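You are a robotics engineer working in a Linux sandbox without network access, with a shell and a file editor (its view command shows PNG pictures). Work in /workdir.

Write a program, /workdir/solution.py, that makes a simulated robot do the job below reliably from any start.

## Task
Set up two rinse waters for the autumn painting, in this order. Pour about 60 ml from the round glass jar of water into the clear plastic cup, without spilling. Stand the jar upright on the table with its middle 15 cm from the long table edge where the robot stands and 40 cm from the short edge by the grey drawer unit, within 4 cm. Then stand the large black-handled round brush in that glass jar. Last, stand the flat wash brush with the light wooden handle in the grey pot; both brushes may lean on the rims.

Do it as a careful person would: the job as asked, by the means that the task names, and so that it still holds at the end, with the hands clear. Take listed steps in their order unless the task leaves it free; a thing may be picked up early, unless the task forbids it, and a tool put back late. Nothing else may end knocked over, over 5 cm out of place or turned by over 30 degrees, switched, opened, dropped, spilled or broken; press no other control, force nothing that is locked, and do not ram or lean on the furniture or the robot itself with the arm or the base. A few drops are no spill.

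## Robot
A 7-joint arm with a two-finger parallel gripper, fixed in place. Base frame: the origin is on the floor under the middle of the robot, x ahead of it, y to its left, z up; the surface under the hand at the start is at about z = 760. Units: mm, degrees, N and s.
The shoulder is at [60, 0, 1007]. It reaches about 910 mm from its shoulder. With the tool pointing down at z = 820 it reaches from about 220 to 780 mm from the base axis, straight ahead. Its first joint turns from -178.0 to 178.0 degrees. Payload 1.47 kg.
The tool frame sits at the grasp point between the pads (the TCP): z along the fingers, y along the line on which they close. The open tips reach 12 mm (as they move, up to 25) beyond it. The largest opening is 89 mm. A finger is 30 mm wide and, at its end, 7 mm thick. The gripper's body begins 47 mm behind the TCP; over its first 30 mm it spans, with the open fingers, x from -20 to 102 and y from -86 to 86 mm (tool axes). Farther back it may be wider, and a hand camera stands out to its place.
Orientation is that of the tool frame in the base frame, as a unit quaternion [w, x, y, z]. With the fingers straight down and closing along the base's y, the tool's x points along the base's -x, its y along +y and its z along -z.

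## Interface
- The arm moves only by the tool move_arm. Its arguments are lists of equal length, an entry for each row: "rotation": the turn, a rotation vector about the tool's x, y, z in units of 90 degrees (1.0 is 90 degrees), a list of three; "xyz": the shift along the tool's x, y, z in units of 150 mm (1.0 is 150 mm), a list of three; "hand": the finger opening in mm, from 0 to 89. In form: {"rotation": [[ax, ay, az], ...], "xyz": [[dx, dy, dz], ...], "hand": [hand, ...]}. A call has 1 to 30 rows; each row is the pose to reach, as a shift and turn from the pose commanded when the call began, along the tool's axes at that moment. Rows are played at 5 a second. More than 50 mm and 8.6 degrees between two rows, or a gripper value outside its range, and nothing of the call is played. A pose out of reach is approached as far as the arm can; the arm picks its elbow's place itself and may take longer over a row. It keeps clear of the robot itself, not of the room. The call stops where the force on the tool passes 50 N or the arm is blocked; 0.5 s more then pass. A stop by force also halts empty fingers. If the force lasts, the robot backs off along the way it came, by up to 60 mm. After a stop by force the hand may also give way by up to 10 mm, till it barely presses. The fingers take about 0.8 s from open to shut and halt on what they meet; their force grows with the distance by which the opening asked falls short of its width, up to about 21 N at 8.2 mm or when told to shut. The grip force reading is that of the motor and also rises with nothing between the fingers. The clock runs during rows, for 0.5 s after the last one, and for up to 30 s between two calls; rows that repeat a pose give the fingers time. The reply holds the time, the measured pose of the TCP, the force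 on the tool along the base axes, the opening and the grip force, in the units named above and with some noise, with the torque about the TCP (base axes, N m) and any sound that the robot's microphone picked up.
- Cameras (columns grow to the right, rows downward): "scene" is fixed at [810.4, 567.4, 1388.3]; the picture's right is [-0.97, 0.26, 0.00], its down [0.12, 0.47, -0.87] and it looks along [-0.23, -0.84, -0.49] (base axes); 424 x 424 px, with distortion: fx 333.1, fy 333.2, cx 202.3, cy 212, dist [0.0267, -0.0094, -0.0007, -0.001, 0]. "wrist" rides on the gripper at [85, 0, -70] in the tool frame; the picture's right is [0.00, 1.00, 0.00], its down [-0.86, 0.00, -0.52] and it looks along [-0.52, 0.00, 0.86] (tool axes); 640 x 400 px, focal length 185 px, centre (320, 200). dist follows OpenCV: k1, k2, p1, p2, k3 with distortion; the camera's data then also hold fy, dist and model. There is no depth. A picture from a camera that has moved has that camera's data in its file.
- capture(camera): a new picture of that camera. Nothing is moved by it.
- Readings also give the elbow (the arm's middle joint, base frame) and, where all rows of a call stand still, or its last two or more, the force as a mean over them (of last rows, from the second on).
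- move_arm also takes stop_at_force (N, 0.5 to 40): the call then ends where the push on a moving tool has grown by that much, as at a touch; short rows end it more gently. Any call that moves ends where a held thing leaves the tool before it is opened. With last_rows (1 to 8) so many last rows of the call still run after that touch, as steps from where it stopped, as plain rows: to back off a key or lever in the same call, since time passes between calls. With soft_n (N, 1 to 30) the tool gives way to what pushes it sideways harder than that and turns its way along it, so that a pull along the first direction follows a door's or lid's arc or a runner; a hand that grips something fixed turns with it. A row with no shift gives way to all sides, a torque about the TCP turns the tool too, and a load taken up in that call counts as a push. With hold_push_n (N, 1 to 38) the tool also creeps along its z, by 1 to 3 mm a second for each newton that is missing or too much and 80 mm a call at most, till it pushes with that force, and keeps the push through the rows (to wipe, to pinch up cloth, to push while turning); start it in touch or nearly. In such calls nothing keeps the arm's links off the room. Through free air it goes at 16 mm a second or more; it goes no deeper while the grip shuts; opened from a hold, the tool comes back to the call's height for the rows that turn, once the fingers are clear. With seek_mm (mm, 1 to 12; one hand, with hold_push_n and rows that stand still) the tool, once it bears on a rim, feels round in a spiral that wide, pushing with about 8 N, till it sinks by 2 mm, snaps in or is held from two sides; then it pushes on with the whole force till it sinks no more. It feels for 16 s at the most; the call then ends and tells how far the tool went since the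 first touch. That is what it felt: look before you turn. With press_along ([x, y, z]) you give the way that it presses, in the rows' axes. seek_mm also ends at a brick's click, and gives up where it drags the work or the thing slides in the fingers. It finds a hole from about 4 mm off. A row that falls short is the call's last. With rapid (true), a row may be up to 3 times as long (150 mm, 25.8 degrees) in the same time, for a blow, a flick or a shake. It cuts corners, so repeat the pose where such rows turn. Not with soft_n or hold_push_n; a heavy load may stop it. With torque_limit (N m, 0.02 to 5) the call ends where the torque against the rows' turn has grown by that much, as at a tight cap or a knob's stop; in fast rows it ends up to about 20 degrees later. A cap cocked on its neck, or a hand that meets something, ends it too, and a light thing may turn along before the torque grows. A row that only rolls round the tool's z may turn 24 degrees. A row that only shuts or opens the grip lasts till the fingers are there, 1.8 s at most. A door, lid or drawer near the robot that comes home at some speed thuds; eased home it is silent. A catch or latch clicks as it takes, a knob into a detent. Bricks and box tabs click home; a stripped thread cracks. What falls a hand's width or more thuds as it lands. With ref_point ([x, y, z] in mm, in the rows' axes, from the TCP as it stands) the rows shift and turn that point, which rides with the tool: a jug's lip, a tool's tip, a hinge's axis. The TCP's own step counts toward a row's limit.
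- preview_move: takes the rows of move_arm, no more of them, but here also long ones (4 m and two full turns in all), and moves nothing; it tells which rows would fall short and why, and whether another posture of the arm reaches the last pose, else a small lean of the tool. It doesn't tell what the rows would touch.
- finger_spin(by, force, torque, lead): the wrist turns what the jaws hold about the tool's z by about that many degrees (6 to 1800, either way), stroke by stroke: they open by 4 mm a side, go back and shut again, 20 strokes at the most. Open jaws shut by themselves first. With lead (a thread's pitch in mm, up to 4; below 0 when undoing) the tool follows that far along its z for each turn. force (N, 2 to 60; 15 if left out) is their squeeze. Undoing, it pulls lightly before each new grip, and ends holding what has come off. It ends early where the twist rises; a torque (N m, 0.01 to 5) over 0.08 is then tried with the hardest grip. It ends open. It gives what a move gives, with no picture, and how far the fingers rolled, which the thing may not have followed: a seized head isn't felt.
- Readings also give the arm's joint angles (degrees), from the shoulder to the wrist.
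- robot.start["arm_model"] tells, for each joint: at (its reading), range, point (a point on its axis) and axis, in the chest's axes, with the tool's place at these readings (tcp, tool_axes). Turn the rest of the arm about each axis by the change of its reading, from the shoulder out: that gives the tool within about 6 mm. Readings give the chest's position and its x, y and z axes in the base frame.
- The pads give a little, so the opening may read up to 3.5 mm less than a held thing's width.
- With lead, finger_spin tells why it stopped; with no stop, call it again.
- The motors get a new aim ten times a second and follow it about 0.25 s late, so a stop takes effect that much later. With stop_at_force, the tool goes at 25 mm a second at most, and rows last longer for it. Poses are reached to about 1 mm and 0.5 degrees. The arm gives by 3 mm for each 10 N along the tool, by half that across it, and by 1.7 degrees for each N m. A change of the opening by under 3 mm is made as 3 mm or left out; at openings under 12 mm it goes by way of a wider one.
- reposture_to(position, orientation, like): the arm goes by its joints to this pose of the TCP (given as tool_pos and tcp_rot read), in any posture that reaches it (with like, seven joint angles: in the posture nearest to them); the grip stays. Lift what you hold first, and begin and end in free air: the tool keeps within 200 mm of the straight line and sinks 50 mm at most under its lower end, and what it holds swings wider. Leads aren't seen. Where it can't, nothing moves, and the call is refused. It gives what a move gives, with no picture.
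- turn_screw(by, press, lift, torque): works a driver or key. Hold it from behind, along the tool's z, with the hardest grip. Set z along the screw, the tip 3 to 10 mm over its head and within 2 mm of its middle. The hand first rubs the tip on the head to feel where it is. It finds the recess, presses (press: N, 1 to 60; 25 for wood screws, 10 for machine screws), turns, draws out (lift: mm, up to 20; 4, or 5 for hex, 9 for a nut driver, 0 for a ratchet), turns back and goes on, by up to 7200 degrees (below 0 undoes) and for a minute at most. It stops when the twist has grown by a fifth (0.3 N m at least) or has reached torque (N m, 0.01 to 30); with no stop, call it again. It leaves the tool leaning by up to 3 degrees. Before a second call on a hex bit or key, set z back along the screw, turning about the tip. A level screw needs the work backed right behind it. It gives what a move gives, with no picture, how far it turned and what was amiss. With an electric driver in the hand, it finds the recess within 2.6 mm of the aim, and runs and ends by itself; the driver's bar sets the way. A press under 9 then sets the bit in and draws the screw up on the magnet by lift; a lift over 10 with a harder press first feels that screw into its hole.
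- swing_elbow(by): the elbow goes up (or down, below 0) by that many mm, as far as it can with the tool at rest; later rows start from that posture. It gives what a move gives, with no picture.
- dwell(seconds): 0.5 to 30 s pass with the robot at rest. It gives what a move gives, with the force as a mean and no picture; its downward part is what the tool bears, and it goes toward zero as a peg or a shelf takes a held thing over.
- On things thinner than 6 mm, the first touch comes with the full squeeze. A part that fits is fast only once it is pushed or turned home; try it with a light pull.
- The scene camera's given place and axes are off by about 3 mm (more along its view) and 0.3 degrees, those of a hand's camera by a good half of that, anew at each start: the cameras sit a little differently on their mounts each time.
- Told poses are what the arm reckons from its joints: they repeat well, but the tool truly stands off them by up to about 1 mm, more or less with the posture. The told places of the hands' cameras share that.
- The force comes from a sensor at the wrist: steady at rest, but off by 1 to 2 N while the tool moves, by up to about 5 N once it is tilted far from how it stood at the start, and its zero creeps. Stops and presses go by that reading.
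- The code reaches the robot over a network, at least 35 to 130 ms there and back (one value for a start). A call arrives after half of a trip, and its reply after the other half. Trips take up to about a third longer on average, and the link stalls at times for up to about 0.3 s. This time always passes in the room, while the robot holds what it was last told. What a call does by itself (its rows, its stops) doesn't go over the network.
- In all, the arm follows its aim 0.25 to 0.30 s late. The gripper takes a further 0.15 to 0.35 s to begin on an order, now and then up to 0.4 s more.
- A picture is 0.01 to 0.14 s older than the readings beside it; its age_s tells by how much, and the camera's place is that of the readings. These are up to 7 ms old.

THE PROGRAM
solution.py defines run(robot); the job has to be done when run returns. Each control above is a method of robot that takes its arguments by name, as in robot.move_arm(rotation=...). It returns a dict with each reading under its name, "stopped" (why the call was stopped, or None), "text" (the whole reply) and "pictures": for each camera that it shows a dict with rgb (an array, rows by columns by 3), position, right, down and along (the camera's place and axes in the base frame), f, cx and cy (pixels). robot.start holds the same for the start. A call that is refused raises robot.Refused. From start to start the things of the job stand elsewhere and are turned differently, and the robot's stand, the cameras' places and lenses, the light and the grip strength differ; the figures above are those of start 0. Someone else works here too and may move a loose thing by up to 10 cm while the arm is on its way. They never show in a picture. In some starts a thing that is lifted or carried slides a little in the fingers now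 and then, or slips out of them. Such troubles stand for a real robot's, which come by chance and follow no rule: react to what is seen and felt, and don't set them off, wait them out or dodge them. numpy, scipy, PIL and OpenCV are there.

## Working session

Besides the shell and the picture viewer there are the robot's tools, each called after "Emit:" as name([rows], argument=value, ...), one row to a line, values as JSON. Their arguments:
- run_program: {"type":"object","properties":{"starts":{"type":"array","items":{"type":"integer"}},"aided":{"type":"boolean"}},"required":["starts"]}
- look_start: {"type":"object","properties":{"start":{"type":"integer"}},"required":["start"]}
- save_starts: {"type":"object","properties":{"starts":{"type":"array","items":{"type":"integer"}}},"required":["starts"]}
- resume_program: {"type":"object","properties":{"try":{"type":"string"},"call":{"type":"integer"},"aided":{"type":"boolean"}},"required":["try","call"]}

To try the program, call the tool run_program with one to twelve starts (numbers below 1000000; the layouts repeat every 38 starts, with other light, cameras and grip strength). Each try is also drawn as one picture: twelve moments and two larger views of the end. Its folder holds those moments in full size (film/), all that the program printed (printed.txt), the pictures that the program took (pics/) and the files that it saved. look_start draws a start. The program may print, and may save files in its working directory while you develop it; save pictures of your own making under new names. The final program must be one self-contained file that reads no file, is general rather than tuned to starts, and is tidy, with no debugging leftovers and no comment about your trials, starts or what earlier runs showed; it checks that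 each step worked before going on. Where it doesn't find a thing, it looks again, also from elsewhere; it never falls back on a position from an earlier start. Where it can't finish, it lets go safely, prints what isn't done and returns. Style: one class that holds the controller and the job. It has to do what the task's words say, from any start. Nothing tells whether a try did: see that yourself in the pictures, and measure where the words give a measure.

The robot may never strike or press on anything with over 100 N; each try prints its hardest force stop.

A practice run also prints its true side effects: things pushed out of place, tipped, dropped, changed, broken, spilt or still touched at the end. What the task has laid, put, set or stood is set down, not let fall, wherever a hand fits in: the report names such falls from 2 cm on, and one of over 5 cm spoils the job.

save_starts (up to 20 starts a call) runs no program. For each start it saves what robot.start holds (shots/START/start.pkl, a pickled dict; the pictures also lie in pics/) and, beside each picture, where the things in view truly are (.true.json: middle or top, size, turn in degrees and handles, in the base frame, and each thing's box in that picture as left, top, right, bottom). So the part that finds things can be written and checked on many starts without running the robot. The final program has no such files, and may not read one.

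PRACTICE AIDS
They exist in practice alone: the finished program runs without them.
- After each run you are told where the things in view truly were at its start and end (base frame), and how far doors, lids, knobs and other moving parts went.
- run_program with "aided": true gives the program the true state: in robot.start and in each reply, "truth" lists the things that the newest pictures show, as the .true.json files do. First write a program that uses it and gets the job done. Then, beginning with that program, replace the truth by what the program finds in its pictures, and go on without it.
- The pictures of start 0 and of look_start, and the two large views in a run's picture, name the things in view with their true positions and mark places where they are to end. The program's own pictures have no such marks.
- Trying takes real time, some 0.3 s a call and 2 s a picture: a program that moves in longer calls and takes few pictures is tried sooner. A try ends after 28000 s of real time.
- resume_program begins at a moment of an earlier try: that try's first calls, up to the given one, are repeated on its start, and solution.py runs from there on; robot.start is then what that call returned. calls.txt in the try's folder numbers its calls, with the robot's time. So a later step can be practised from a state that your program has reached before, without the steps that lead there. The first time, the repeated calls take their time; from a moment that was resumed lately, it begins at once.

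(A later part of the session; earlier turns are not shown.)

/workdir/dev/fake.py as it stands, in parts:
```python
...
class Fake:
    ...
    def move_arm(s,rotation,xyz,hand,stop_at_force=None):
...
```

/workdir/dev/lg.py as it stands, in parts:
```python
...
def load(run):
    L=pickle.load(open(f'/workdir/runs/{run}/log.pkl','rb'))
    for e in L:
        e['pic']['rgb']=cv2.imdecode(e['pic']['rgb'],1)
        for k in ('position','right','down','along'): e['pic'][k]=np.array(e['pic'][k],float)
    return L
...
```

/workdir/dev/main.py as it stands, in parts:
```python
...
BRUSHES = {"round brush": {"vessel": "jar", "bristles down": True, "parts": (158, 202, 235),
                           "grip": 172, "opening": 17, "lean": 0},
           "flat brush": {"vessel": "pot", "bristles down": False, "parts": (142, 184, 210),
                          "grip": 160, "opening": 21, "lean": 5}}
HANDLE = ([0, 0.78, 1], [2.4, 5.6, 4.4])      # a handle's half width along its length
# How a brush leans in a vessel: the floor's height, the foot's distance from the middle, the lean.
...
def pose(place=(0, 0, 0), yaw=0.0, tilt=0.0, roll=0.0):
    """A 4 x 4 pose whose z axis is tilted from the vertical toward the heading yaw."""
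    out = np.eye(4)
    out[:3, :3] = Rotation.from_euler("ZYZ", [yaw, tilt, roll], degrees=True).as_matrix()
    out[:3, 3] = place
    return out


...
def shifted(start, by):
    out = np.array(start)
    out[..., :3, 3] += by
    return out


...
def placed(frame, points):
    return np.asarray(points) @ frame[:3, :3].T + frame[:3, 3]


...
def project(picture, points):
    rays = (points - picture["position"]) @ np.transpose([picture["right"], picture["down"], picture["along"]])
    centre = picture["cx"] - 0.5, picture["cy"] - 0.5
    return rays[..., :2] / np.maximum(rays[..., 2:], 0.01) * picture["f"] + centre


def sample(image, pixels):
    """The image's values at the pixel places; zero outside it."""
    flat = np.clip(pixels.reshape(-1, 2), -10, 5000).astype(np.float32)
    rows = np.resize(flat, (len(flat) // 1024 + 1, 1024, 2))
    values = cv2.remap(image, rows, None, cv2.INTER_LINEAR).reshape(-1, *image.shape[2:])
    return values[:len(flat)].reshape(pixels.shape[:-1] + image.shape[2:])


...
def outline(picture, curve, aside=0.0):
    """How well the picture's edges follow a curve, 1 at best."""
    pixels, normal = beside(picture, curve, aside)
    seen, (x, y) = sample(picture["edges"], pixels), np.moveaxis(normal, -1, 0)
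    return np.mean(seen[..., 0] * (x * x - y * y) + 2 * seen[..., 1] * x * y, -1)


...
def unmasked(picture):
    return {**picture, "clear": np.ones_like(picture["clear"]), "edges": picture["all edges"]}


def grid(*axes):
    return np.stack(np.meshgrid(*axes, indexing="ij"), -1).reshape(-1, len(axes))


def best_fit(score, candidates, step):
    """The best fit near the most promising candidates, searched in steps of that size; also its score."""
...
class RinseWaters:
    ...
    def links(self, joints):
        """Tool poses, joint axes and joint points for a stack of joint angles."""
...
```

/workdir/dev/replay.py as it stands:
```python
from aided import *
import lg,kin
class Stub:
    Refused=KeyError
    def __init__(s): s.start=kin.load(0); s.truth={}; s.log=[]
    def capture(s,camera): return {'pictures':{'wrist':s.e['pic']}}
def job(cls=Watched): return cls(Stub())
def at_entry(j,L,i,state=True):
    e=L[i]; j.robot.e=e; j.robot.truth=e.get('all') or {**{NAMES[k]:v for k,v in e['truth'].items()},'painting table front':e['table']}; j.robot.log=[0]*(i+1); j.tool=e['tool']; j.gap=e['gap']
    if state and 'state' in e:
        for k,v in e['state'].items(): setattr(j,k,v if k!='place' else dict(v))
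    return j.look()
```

View /workdir/m.png

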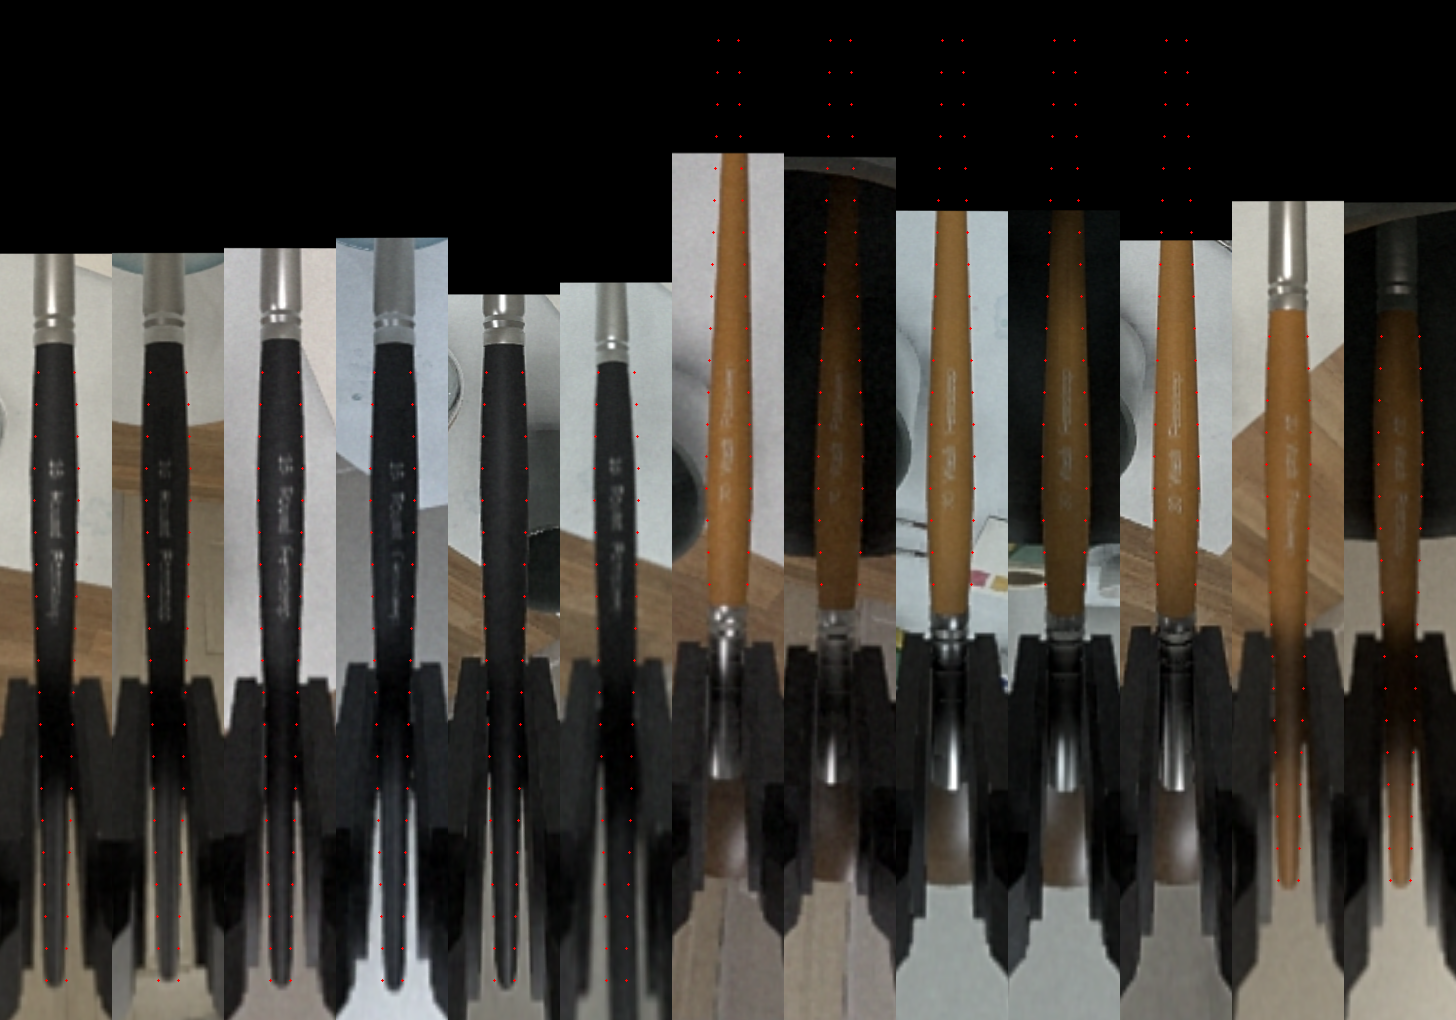

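```bash
cd /workdir/dev; cat > t10.py <<'E'
from replay import *
import glob,os,time
def data():
    if os.path.exists('/tmp/held.pkl'): return pickle.load(open('/tmp/held.pkl','rb'))
    D=[]
    for d in sorted(glob.glob('/workdir/runs/01[1-9]_*')):
        if not os.path.exists(d+'/log.pkl') or '015_' in d: continue
        run=os.path.basename(d); L=lg.load(run)
        for i,e in enumerate(L):
            st=e.get('state') or {}; n=st.get('load')
            if n in BRUSHES and n in e['truth']:
                e=dict(e,run=run,i=i); D.append(e)
    pickle.dump(D,open('/tmp/held.pkl','wb')); return D
def hold(name,slant,x,z): return pose((x,0,z),0,-90-slant)@pose((0,0,-BRUSHES[name]['grip']))
def see(j,p,name,butt_down,G):
    spec=BRUSHES[name]; handle,_,length=spec['parts']; p=unmasked(p)
    lead=lambda a: spec['grip']-(a if butt_down else length-a)
    shaft=np.linspace(4,handle-3,50); shaft=shaft[np.abs(lead(shaft))>20]
    sh=shaft+[[0],[1]]; w=np.interp(sh/handle,*HANDLE)
    sides=np.concatenate([np.stack([lead(sh),s*w],-1) for s in(-1,1)],1)
    marks=np.concatenate([np.stack(np.broadcast_arrays(lead(a),np.linspace(-1.5,1.5,3)+[[0],[.1]]),-1) for a in (0,*spec['parts'])],1)
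    def curve(P,c):
        ph=np.radians(P[:,0]); d=np.c_[np.cos(ph),0*ph,np.sin(ph)]
        return placed(j.tool,P[:,None,None,1:]+c[...,:1]*d[:,None,None]+c[...,1:]*(0,1,0))
    def score(P):
        c=curve(P,sides); shown=sample(p['clear'],project(p,c[:,0])).mean(1)
        return outline(p,c)/np.maximum(shown,.5)+WM*outline(p,curve(P,marks))-((P[:,3]-G[2])/ZP)**2
    c=grid(np.arange(-20,75,1.5),G[0]+np.arange(-16,31,1.0),(-.6,0,.6),[G[2]])
    return best_fit(score,c,(.7,.5,.3,1))
WM=float(sys.argv[1]); ZP=float(sys.argv[2])
j=job(Watched); E=[]
for e in data():
    p=at_entry(j,[e],0); n=j.load; spec=BRUSHES[n]; t=e['truth'][n]; ln=spec['parts'][2]
    rev=(e['run'],n) in (('013_start13','flat brush'),('013_start7','flat brush'))
    G=placed(j.held,(0,0,spec['grip'])); lean=np.degrees(np.arcsin(-j.held[2,2]))
    t0=time.time(); P,f=see(j,p,n,spec['bristles down']==rev,G); H=hold(n,P[0],P[1],P[3])
    mid=placed(H,(0,0,ln/2)); tm=placed(np.linalg.inv(j.tool),np.array(t['centre'],float))
    tilt=np.degrees(np.arcsin((j.tool@H)[2,2])); tilt0=np.degrees(np.arcsin((j.tool@j.held)[2,2]))
    if len(sys.argv)>3: print(e['run'][1:],e['i'],n[0],'turn %.1f'%(P[0]-lean),P[1:]-G,'fit %.2f'%f,'tilt %.0f/%s'%(tilt,t['tilt']),'mid err',(mid-tm)[::2])
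    E.append([tilt-t['tilt'] if t['tilt']<89 else np.nan,*(mid-tm)[::2],f])
E=np.array(E); print(np.nanmean(E,0),np.nanstd(E,0),np.nanmax(np.abs(E),0),E[:,3].min(),time.time()-t0)
E
python3 t10.py 0.6 25 v
```

```text
11_start0 19 r turn -1.3 [ 0.6 -0.9 -1.1] fit 0.85 tilt 71/73 mid err [-0.4 -2.6]
11_start0 20 r turn -1.3 [ 0.6 -0.8 -1.1] fit 0.86 tilt 71/73 mid err [-0.9 -2.3]
11_start0 21 r turn -1.3 [ 0.6 -0.8 -1.1] fit 0.88 tilt 71/74 mid err [-0.5 -5. ]
11_start0 22 r turn 2.2 [ 1.9 -0.7 -1.8] fit 0.90 tilt 74/74 mid err [-0.4 -1.9]
11_start0 23 r turn -0.6 [ 1.1 -0.9 -0. ] fit 0.91 tilt 72/74 mid err [-0.7 -2.2]
11_start0 24 r turn -1.4 [ 0.5 -1.  -1.2] fit 0.86 tilt 71/74 mid err [-1.1 -4.6]
11_start30 37 r turn -3.0 [ 0.7  1.5 -2.1] fit 0.90 tilt 69/77 mid err [ 1.3 -4.2]
11_start30 38 r turn -3.3 [ 0.2  1.4 -2.2] fit 0.88 tilt 69/77 mid err [ 0.7 -5.3]
11_start30 39 r turn -3.5 [ 0.6  1.4 -1.9] fit 0.89 tilt 69/77 mid err [ 1.2 -5.8]
11_start7 19 r turn -0.9 [ 1.5  1.4 -1.9] fit 0.89 tilt 71/72 mid err [ 1.2 -3.7]
11_start7 20 r turn -0.3 [ 2.5  1.1 -0.9] fit 0.90 tilt 72/73 mid err [ 1.8 -2.2]
11_start7 21 r turn -0.8 [ 2.   1.3 -1.4] fit 0.90 tilt 71/72 mid err [ 2. -3.]
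11_start7 22 r turn -0.4 [ 2.5  1.  -0.9] fit 0.90 tilt 72/73 mid err [ 2.1 -2.1]
11_start7 23 r turn -0.2 [ 2.5  1.4 -0.9] fit 0.89 tilt 72/73 mid err [ 1.8 -1.9]
11_start7 24 r turn -0.5 [ 2.5  1.1 -1. ] fit 0.88 tilt 72/72 mid err [ 1.6 -2.6]
12_start0 20 r turn -0.7 [-0.  -0.5 -1.8] fit 0.92 tilt 27/28 mid err [ 1.8 -2.6]
12_start0 21 r turn -0.9 [ 0.  -0.1 -2. ] fit 0.89 tilt 61/62 mid err [ 1.1 -2.7]
12_start0 26 f turn -3.9 [-3.1  1.9  0.8] fit 0.73 tilt 24/28 mid err [-3.8 -3.8]
12_start0 27 f turn -2.2 [ 2.8  1.  -2.1] fit 0.88 tilt 55/57 mid err [ 2.4 -5.5]
12_start30 23 r turn 1.4 [ 0.2 -0.1 -1.9] fit 0.89 tilt 29/30 mid err [ 1.3 -1.1]
12_start30 24 r turn 1.2 [ 0.6 -0.1 -1.9] fit 0.87 tilt 64/64 mid err [ 1.7 -1.6]
12_start30 25 r turn 1.9 [ 0.6 -0.2 -2. ] fit 0.87 tilt 30/31 mid err [ 2.1 -2.2]
12_start30 26 r turn 2.0 [ 0.6 -0.2 -2.1] fit 0.89 tilt 30/30 mid err [ 1.7 -1.8]
12_start30 27 r turn 1.4 [ 0.5 -0.  -2.2] fit 0.88 tilt 64/64 mid err [ 1.6 -2.6]
12_start30 28 r turn 2.9 [ 0.7 -0.3 -2. ] fit 0.84 tilt 31/31 mid err [ 1.4 -2.4]
12_start30 29 r turn 2.6 [ 0.2 -0.1 -2.4] fit 0.85 tilt 31/32 mid err [ 2.1 -3. ]
12_start30 30 r turn 0.4 [-0.   0.1 -2.2] fit 0.87 tilt 63/64 mid err [ 1.2 -2.9]
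12_start34 22 r turn 0.1 [-2.5  0.1 -2.3] fit 0.89 tilt 28/28 mid err [ 1.9 -1.1]
12_start34 23 r turn 0.6 [-2.4  0.4 -2.4] fit 0.86 tilt 63/63 mid err [ 1.4 -0.9]
12_start34 24 r turn 1.2 [-2.   0.1 -1.7] fit 0.88 tilt 29/29 mid err [1.8 0.3]
12_start34 25 r turn 1.3 [-2.   0.6 -1.8] fit 0.90 tilt 63/63 mid err [ 1.5 -0.3]
12_start34 26 r turn -4.7 [-4.9 -0.  -0.5] fit 0.82 tilt 23/32 mid err [-0.1 -6.2]
12_start34 27 r turn 1.8 [-2.4  0.2 -4. ] fit 0.88 tilt 30/32 mid err [ 0.7 -3.9]
12_start34 28 r turn 1.0 [-2.8  0.4 -3.4] fit 0.86 tilt 64/65 mid err [ 0.8 -4.4]
12_start34 29 r turn 2.9 [ 2.3  0.4 -2.4] fit 0.88 tilt 31/32 mid err [ 1.6 -2.7]
12_start34 30 r turn 1.5 [ 2.   0.8 -2.5] fit 0.89 tilt 64/65 mid err [ 1.8 -3.6]
13_start13 23 r turn -1.0 [ 2.  -0.4 -2.4] fit 0.93 tilt 27/28 mid err [ 0.8 -3.9]
13_start13 24 r turn -1.3 [ 2.  -0.4 -1.8] fit 0.85 tilt 61/62 mid err [ 1.  -3.5]
13_start13 29 f turn -1.3 [ 0.5  0.3 -2.1] fit 0.79 tilt 27/29 mid err [-0.  -3.7]
13_start13 30 f turn -3.6 [ 0.2  0.3 -2.8] fit 0.74 tilt 54/57 mid err [-0.4 -6.9]
13_start2 20 r turn 0.1 [ 1.6  0.6 -2. ] fit 0.94 tilt 28/28 mid err [ 2.1 -2.2]
13_start2 21 r turn -0.4 [ 1.5  0.1 -2.2] fit 0.88 tilt 62/62 mid err [ 0.9 -3. ]
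13_start2 29 f turn -2.7 [ 0.8  1.7 -0.2] fit 0.75 tilt 25/28 mid err [-0.1 -3.6]
13_start2 30 f turn -2.3 [ 4.1  1.1 -1.9] fit 0.68 tilt 55/57 mid err [ 2.2 -5.3]
13_start30 32 r turn -0.5 [ 1.7 -0.  -2.3] fit 0.87 tilt 28/90 mid err [ 1.8 -2.2]
13_start30 33 r turn 0.9 [ 3.   0.1 -1.2] fit 0.86 tilt 63/90 mid err [ 2.  -0.7]
13_start30 38 f turn -4.3 [-2.4 -0.1 -1.9] fit 0.94 tilt 24/28 mid err [-3.7 -5.9]
13_start30 39 f turn -4.4 [-1.6 -0.2 -2.1] fit 0.96 tilt 52/57 mid err [-3.3 -6.8]
13_start34 21 r turn 0.3 [-2.9  0.5 -2.1] fit 0.90 tilt 28/28 mid err [ 1.1 -1. ]
13_start34 22 r turn 1.0 [-2.5  0.3 -2. ] fit 0.87 tilt 64/63 mid err [ 1.6 -1.2]
13_start34 27 f turn 0.7 [ 2.7  0.2 -1.1] fit 0.83 tilt 29/29 mid err [ 0.1 -3.1]
13_start34 28 f turn -4.2 [-1.   0.4 -1.1] fit 0.77 tilt 53/58 mid err [-4.5 -8.4]
13_start7 20 r turn -1.7 [ 1.5 -0.5 -2.3] fit 0.68 tilt 26/28 mid err [ 0.6 -4.6]
13_start7 21 r turn -0.2 [ 2.5 -0.3 -1.1] fit 0.80 tilt 62/62 mid err [ 1.4 -2.6]
13_start7 26 f turn -3.5 [-0.8 -0.8  1.3] fit 0.73 tilt 25/38 mid err [-0.6 -3.2]
13_start7 27 f turn -6.4 [ 2.1 -0.8 -1.6] fit 0.65 tilt 50/60 mid err [ 3.1 -7.5]
14_start22 19 r turn 1.0 [-3.  -0.3  2.8] fit 0.60 tilt 29/43 mid err [-0.8 -5.9]
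14_start22 20 r turn 22.1 [-13.4   0.6  -1.6] fit 0.74 tilt 84/86 mid err [-13.7   3.4]
14_start31 19 r turn 10.6 [ 1.4 -0.  -1.2] fit 0.73 tilt 39/44 mid err [ 0.6 -3.1]
14_start31 20 r turn 11.4 [-0.6 -0.2  1.7] fit 0.71 tilt 74/86 mid err [ 0.5 -4.6]
14_start35 19 r turn 6.4 [-0.4  0.7 -2. ] fit 0.74 tilt 34/43 mid err [-0.4 -5.6]
14_start35 20 r turn 12.2 [-0.9 -0.  -1.1] fit 0.70 tilt 75/87 mid err [ 0.8 -5.7]
14_start35 30 r turn 0.0 [ 1.5  0.5 -1.8] fit 0.76 tilt 28/129 mid err [ 0.9 -1.9]
14_start35 31 r turn -4.7 [ 0.5  0.4 -1.8] fit 0.78 tilt 58/109 mid err [ 0.  -6.8]
14_start35 36 f turn -4.0 [-1.4 -0.1 -0.9] fit 0.92 tilt 24/27 mid err [-4.3 -5.5]
14_start35 37 f turn -5.2 [-0.9  0.  -2.1] fit 0.83 tilt 52/57 mid err [-4.  -7.4]
[-2.8  0.3 -3.4  0.8] [3.6 2.4 2.1 0.1] [14.  13.7  8.4  1. ] 0.6030516494152962 0.5567152500152588
```

```bash
cd /workdir/dev; cat > t11.py <<'E'
from replay import *
D=pickle.load(open('/tmp/held.pkl','rb')); j=job(Watched); acc={}
for e in D:
    p=unmasked(at_entry(j,[e],0)); n=j.load; spec=BRUSHES[n]; t=e['truth'][n]; ln=spec['parts'][2]
    rev=(e['run'],n) in (('013_start13','flat brush'),('013_start7','flat brush'))
    B=j.tool@j.held; d=np.array(t['centre'])-placed(B,(0,0,ln/2))
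    if abs(d@j.tool[:3,2])>1.6: continue
    B=shifted(B,d-j.tool[:3,1]*(d@j.tool[:3,1]))
    w=j.tool[:3,1]; w=w-B[:3,2]*(w@B[:3,2]); w/=np.linalg.norm(w); B[:3,1]=w; B[:3,0]=np.cross(w,B[:3,2])
    bd=spec['bristles down']==rev
    z=lambda a: a if bd else ln-a
    for a in range(5,ln,10):
        ws=np.arange(1.5,8,.05); r=[]
        for s in(-1,1):
            aa=z(a+np.linspace(-4,4,5)+[[0],[1]])
            c=np.stack(np.broadcast_arrays(0*aa,s*ws[:,None,None],aa),-1)
            o=outline(p,placed(B,c)); r.append((ws[o.argmax()],o.max()))
        if min(r[0][1],r[1][1])>.6: acc.setdefault((n,'w',a),[]).append((r[0][0]+r[1][0])/2)
    for a0,rad in zip((0,*spec['parts']),(2,5,4,2)):
        ds=np.arange(-7,7,.1)
        c=np.stack(np.broadcast_arrays(-rad,np.linspace(-1.5,1.5,3)+[[0],[.1]],z(a0+ds)[:,None,None]),-1)
        o=outline(p,placed(B,c))
        if o.max()>.5: acc.setdefault((n,'m',a0,rev),[]).append(a0+ds[o.argmax()])
for k in sorted(acc): v=acc[k]; print(k,len(v),'%.2f'%np.median(v),'%.2f'%np.subtract(*np.percentile(v,[80,20])), '%.2f'%np.interp(k[2]/BRUSHES[k[0]]['parts'][0],*HANDLE) if k[1]=='w' else '')
E
python3 t11.py
```

```text
('flat brush', 'm', 142, False) 4 143.40 5.36 
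('flat brush', 'm', 142, True) 2 145.35 0.30 
('flat brush', 'm', 184, False) 3 183.90 1.20 
('flat brush', 'm', 210, False) 6 209.20 0.20 
('flat brush', 'w', 5) 2 7.13 0.03 2.54
('flat brush', 'w', 15) 2 5.01 0.14 2.83
('flat brush', 'w', 25) 4 4.65 0.20 3.12
('flat brush', 'w', 35) 2 3.45 0.03 3.41
('flat brush', 'w', 45) 6 3.75 0.28 3.70
('flat brush', 'w', 55) 7 4.15 0.40 3.99
('flat brush', 'w', 65) 8 4.55 0.38 4.28
('flat brush', 'w', 75) 11 4.80 0.30 4.57
('flat brush', 'w', 85) 9 5.18 0.38 4.86
('flat brush', 'w', 95) 12 5.61 0.43 5.14
('flat brush', 'w', 105) 11 5.90 0.38 5.43
('flat brush', 'w', 115) 11 6.08 0.43 5.44
('flat brush', 'w', 125) 5 5.40 0.53 5.05
('flat brush', 'w', 135) 10 4.95 0.33 4.67
('flat brush', 'w', 145) 5 4.80 0.36 4.40
('flat brush', 'w', 155) 4 5.00 0.36 4.40
('flat brush', 'w', 165) 4 4.59 0.40 4.40
('flat brush', 'w', 175) 1 4.13 0.00 4.40
('flat brush', 'w', 185) 2 5.19 1.13 4.40
('flat brush', 'w', 195) 5 5.83 0.69 4.40
('flat brush', 'w', 205) 5 6.03 0.31 4.40
('round brush', 'm', 0, False) 4 -1.60 3.36 
('round brush', 'm', 158, False) 35 158.20 0.72 
('round brush', 'w', 5) 22 2.75 0.19 2.53
('round brush', 'w', 15) 34 4.41 2.93 2.79
('round brush', 'w', 25) 35 5.13 1.61 3.05
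('round brush', 'w', 35) 28 4.38 1.41 3.31
('round brush', 'w', 55) 15 4.18 1.73 3.83
('round brush', 'w', 65) 17 4.08 0.31 4.09
('round brush', 'w', 75) 18 4.23 0.16 4.35
('round brush', 'w', 85) 34 4.75 0.13 4.61
('round brush', 'w', 95) 33 5.18 0.21 4.87
('round brush', 'w', 105) 33 5.40 0.29 5.13
('round brush', 'w', 115) 34 5.65 0.25 5.39
('round brush', 'w', 125) 35 5.83 0.14 5.54
('round brush', 'w', 135) 35 5.63 0.16 5.19
('round brush', 'w', 145) 35 5.30 0.16 4.85
('round brush', 'w', 155) 34 4.85 0.18 4.50
('round brush', 'w', 165) 10 5.03 0.08 4.40
('round brush', 'w', 175) 27 4.93 0.37 4.40
('round brush', 'w', 185) 4 4.60 0.64 4.40
('round brush', 'w', 195) 3 4.73 0.04 4.40
```

```bash
cd /workdir/dev; sed -i 's/HANDLE = (\[0, 0.78, 1\], \[2.4, 5.6, 4.4\])  /HANDLE = ([0, 0.79, 1], [2.4, 5.95, 4.7]) /' main.py; grep -n "^HANDLE" main.py; python3 - <<'E'
s=open('t10.py').read()
a=s.index('def see('); b=s.index('WM=float')
s=s[:a]+'''def see(j,p,name,butt_down,G):
    spec=BRUSHES[name]; handle,_,length=spec['parts']; p=unmasked(p)
    lead=lambda a: spec['grip']-(a if butt_down else length-a)
    shaft=np.linspace(4,handle-3,40); shaft=shaft[lead(shaft)>20]
    sh=shaft+[[0],[1]]; w=np.interp(sh/handle,*HANDLE)
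    sides=np.concatenate([np.stack([lead(sh),s*w,0*w],-1) for s in(-1,1)],1)
    marks=np.concatenate([np.stack(np.broadcast_arrays(lead(a),np.linspace(-1.2,1.2,3)+[[0],[.1]],-r),-1) for a,r in zip((0,*spec['parts']),(1,4.7,4,2))],1)
    def curve(P,c):
        ph=np.radians(P[:,0]); d=np.c_[np.cos(ph),0*ph,np.sin(ph)]; n=np.c_[-np.sin(ph),0*ph,np.cos(ph)]
        return placed(j.tool,P[:,None,None,1:]+c[...,:1]*d[:,None,None]+c[...,1:2]*(0,1,0)+c[...,2:]*n[:,None,None])
    def score(P):
        c=curve(P,sides); shown=sample(p['clear'],project(p,c[:,0])).mean(1)
        return outline(p,c)/np.maximum(shown,.5)+WM*outline(p,curve(P,marks))-((P[:,3]-G[2])/ZP)**2-(np.linalg.norm(P[:,1:]-G,axis=1)/150)
    c=grid(np.arange(-12,70,1.2),G[0]+np.arange(-10,21,1.0),(-.7,0,.7),G[2]+np.array([-2,1.]))
    return best_fit(score,c,(.6,.5,.3,1))
'''+s[b:]
s=s.replace("if len(sys.argv)>3:","if len(sys.argv)>3 and (abs(P[0]-lean)>2.5 or abs(tilt-t['tilt'])>2.5 or f<.75):")
open('t10.py','w').write(s)
E
python3 t10.py 0.6 25 v; python3 t10.py 0.3 25;  python3 t10.py 1.0 25
```

```text
38:HANDLE = ([0, 0.79, 1], [2.4, 5.95, 4.7])     # a handle's half width along its length
11_start0 22 r turn 6.3 [ 2.6 -0.7 -0.9] fit 0.99 tilt 79/74 mid err [-0.7  2.8]
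11_start30 37 r turn -2.5 [-0.5  1.5 -0.1] fit 0.98 tilt 70/77 mid err [-0.1 -1.7]
11_start30 38 r turn -2.1 [-0.4  1.5 -0. ] fit 0.98 tilt 71/77 mid err [-0.2 -2. ]
11_start30 39 r turn -0.9 [0.5 1.5 0.8] fit 0.97 tilt 72/77 mid err [ 0.4 -0.7]
12_start0 26 f turn -0.5 [1.4 2.  1.2] fit 0.75 tilt 28/28 mid err [-0.2 -0.2]
12_start30 29 r turn 2.6 [-1.1 -0.2 -0.9] fit 0.98 tilt 31/32 mid err [ 0.8 -1.6]
12_start34 26 r turn 2.7 [-3.4 -0.2 -1.5] fit 0.96 tilt 31/32 mid err [ 0.2 -0.3]
12_start34 27 r turn 3.3 [-2.9  0.  -1.5] fit 0.95 tilt 31/32 mid err [-0.1 -0.1]
12_start34 28 r turn 3.1 [-3.   0.1 -0.6] fit 0.91 tilt 66/65 mid err [0.1 0.4]
12_start34 29 r turn 3.8 [ 1.4  0.4 -0. ] fit 0.99 tilt 32/32 mid err [0.5 0.5]
13_start13 30 f turn -2.9 [-0.4  0.3 -1. ] fit 0.89 tilt 54/57 mid err [-1.1 -4.4]
13_start2 29 f turn -0.4 [4.2 1.7 0.6] fit 0.69 tilt 27/28 mid err [ 2.6 -0.7]
13_start2 30 f turn -2.2 [ 4.8  1.1 -0.7] fit 0.73 tilt 55/57 mid err [ 2.9 -4. ]
13_start30 32 r turn -0.2 [ 0.2  0.1 -0.5] fit 1.00 tilt 28/90 mid err [ 0.2 -0.1]
13_start30 33 r turn -0.3 [ 0.5  0.2 -0.2] fit 0.99 tilt 62/90 mid err [-0.2 -0.8]
13_start34 28 f turn -3.4 [0.5 0.3 0.4] fit 0.76 tilt 53/58 mid err [-3.  -6.1]
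13_start7 26 f turn 7.5 [ 2.1 -0.7 -2.1] fit 0.85 tilt 36/38 mid err [0.1 3.7]
13_start7 27 f turn -6.2 [ 1.6 -0.7 -0.1] fit 0.77 tilt 50/60 mid err [ 2.5 -5.7]
14_start22 19 r turn 17.8 [ 1.4 -0.5 -2.4] fit 0.81 tilt 46/43 mid err [1.  4.6]
14_start22 20 r turn 23.9 [-6.8  0.1 -2.2] fit 0.78 tilt 85/86 mid err [-7.7  4.2]
14_start31 19 r turn 17.0 [ 3.  -0.2 -2.2] fit 0.87 tilt 45/44 mid err [0.7 1.8]
14_start31 20 r turn 26.7 [ 6.6 -0.2 -3.3] fit 0.88 tilt 89/86 mid err [3.  4.2]
14_start35 19 r turn 14.5 [ 1.6  0.6 -3.8] fit 0.84 tilt 42/43 mid err [0.2 0.1]
14_start35 20 r turn 16.0 [-0.4 -0.  -0.1] fit 0.80 tilt 79/87 mid err [ 0.3 -1.2]
14_start35 30 r turn -0.5 [ 0.9  0.3 -0.6] fit 0.90 tilt 27/129 mid err [ 0.2 -1.2]
14_start35 31 r turn -1.0 [ 0.5  0.3 -2. ] fit 0.93 tilt 61/109 mid err [ 0.2 -3.5]
[-0.8  0.3 -0.3  0.9] [2.4 1.4 2.  0.1] [9.5 7.7 6.1 1. ] 0.6872098199459404 0.5454232692718506
[-1.   0.  -0.3  0.8] [2.2 1.6 1.8 0.1] [8.2 7.7 5.7 0.9] 0.6255809439437363 0.5545852184295654
[-0.7  0.3 -0.3  1.1] [2.5 1.5 2.  0.1] [9.5 7.9 5.7 1.2] 0.7557801611412133 0.5336194038391113
```

```bash
cd /workdir/dev; cat > t12.py <<'E'
from fake import *
import pickle
for run in sys.argv[1:]:
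    C=pickle.load(open(f'/workdir/runs/{run}/calls.pkl','rb')); k=int(run.split('start')[1])
    f=Fake(k%38); prev=None; print(run); worst=0
    for n,tag,r,name,kw in C:
        q=np.array(r['joint angles'])
        if prev is not None and name=='move_arm':
            f.q=prev.copy(); f.move_arm(kw['rotation'],kw['xyz'],kw['hand'])
            d=np.abs(f.q-q).max()
            _,ax,pt=f.m.links(q[None]); T=f.m.links(q[None])[0]
            J=np.concatenate([np.cross(ax,T[:,None,:3,3]-pt),200*ax],2)[0]; sv=np.linalg.svd(J)[1][-1]
            if (np.abs(q-prev).max()>12 or d>3) and 22<n<50: print('  ',n,tag[2:4],q.round(),'model off %.0f'%d,'sv %.0f'%sv)
        prev=q
E
python3 t12.py 014_start22 014_start31 014_start35
```

```text
014_start22
   24 ['move', 'carry'] [-19.  75.  22.  32. -39.  13.  18.] model off 2 sv 23
   25 ['move', 'carry'] [ 50.   1. -45. 127. -48.  94. 137.] model off 23 sv 94
   26 ['move', 'carry'] [ 80.  -1. -11. 134. -44.  95. 145.] model off 1 sv 120
   28 ['move', 'pour'] [ 80. -31. -29. 142. -26.  73. 125.] model off 4 sv 105
   40 ['move', 'pour'] [ 81.  -1. -11. 134. -43.  95. 146.] model off 3 sv 120
   42 ['move', 'carry'] [ 33.  22. -55. 116. -30.  91. 133.] model off 3 sv 85
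   44 ['move', 'set_jar_down'] [ 25.  38. -47. 118. -21.  76. 137.] model off 0 sv 92
   47 ['move', 'set_jar_down'] [ 26.  39. -46. 107. -18.  87. 135.] model off 0 sv 89
   48 ['move', 'set_jar_down'] [ 31.  28. -51. 102. -25. 100. 130.] model off 0 sv 86
014_start31
   24 ['move', 'carry'] [  4.  50. -27.  76. -41.  -8.  61.] model off 2 sv 34
   25 ['move', 'carry'] [  95.   26. -115.  159.  -51.  -53.   45.] model off 4 sv 43
   26 ['move', 'carry'] [  95.  -20. -118.  145. -147.  -70.   32.] model off 1 sv 65
   28 ['move', 'pour'] [ 105.   48. -130.  146. -138.  -84.   25.] model off 1 sv 102
   40 ['move', 'pour'] [  91.  -24. -114.  144. -151.  -68.   37.] model off 1 sv 66
   41 ['move', 'carry'] [ 105.  -30. -116.  134. -149.  -65.   46.] model off 0 sv 78
   42 ['move', 'carry'] [  50.  -14. -130.  145. -115.  -59.   32.] model off 1 sv 68
   44 ['move', 'set_jar_down'] [  55.  -38. -140.  145. -118.  -41.   16.] model off 1 sv 58
   47 ['move', 'set_jar_down'] [  50.  -26. -142.  143. -127.  -55.   26.] model off 1 sv 76
   48 ['move', 'set_jar_down'] [  43.   -5. -135.  140. -123.  -74.   38.] model off 3 sv 79
014_start35
   24 ['move', 'carry'] [ -8.  67.  16.  47. -40.   6.  26.] model off 4 sv 38
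   25 ['move', 'carry'] [ 80.  55. -50.  70.  -4. 118. 131.] model off 3 sv 66
   27 ['move', 'pour'] [ 97.  14. -61. 108.   4.  75. 139.] model off 1 sv 59
   39 ['move', 'pour'] [ 80.  56. -53.  68.  -2. 119. 129.] model off 1 sv 64
   40 ['move', 'carry'] [ 99.  34. -65. 110. -13. 100. 133.] model off 1 sv 85
   41 ['move', 'carry'] [ 83.  27. -82. 126. -19.  93. 133.] model off 0 sv 62
   43 ['move', 'set_jar_down'] [ 66.  41. -62. 130.  -8.  76. 135.] model off 0 sv 90
   46 ['move', 'set_jar_down'] [ 66.  41. -62. 117.  -7.  88. 134.] model off 0 sv 90
   47 ['move', 'set_jar_down'] [ 74.  30. -72. 112. -16. 102. 131.] model off 0 sv 78
```

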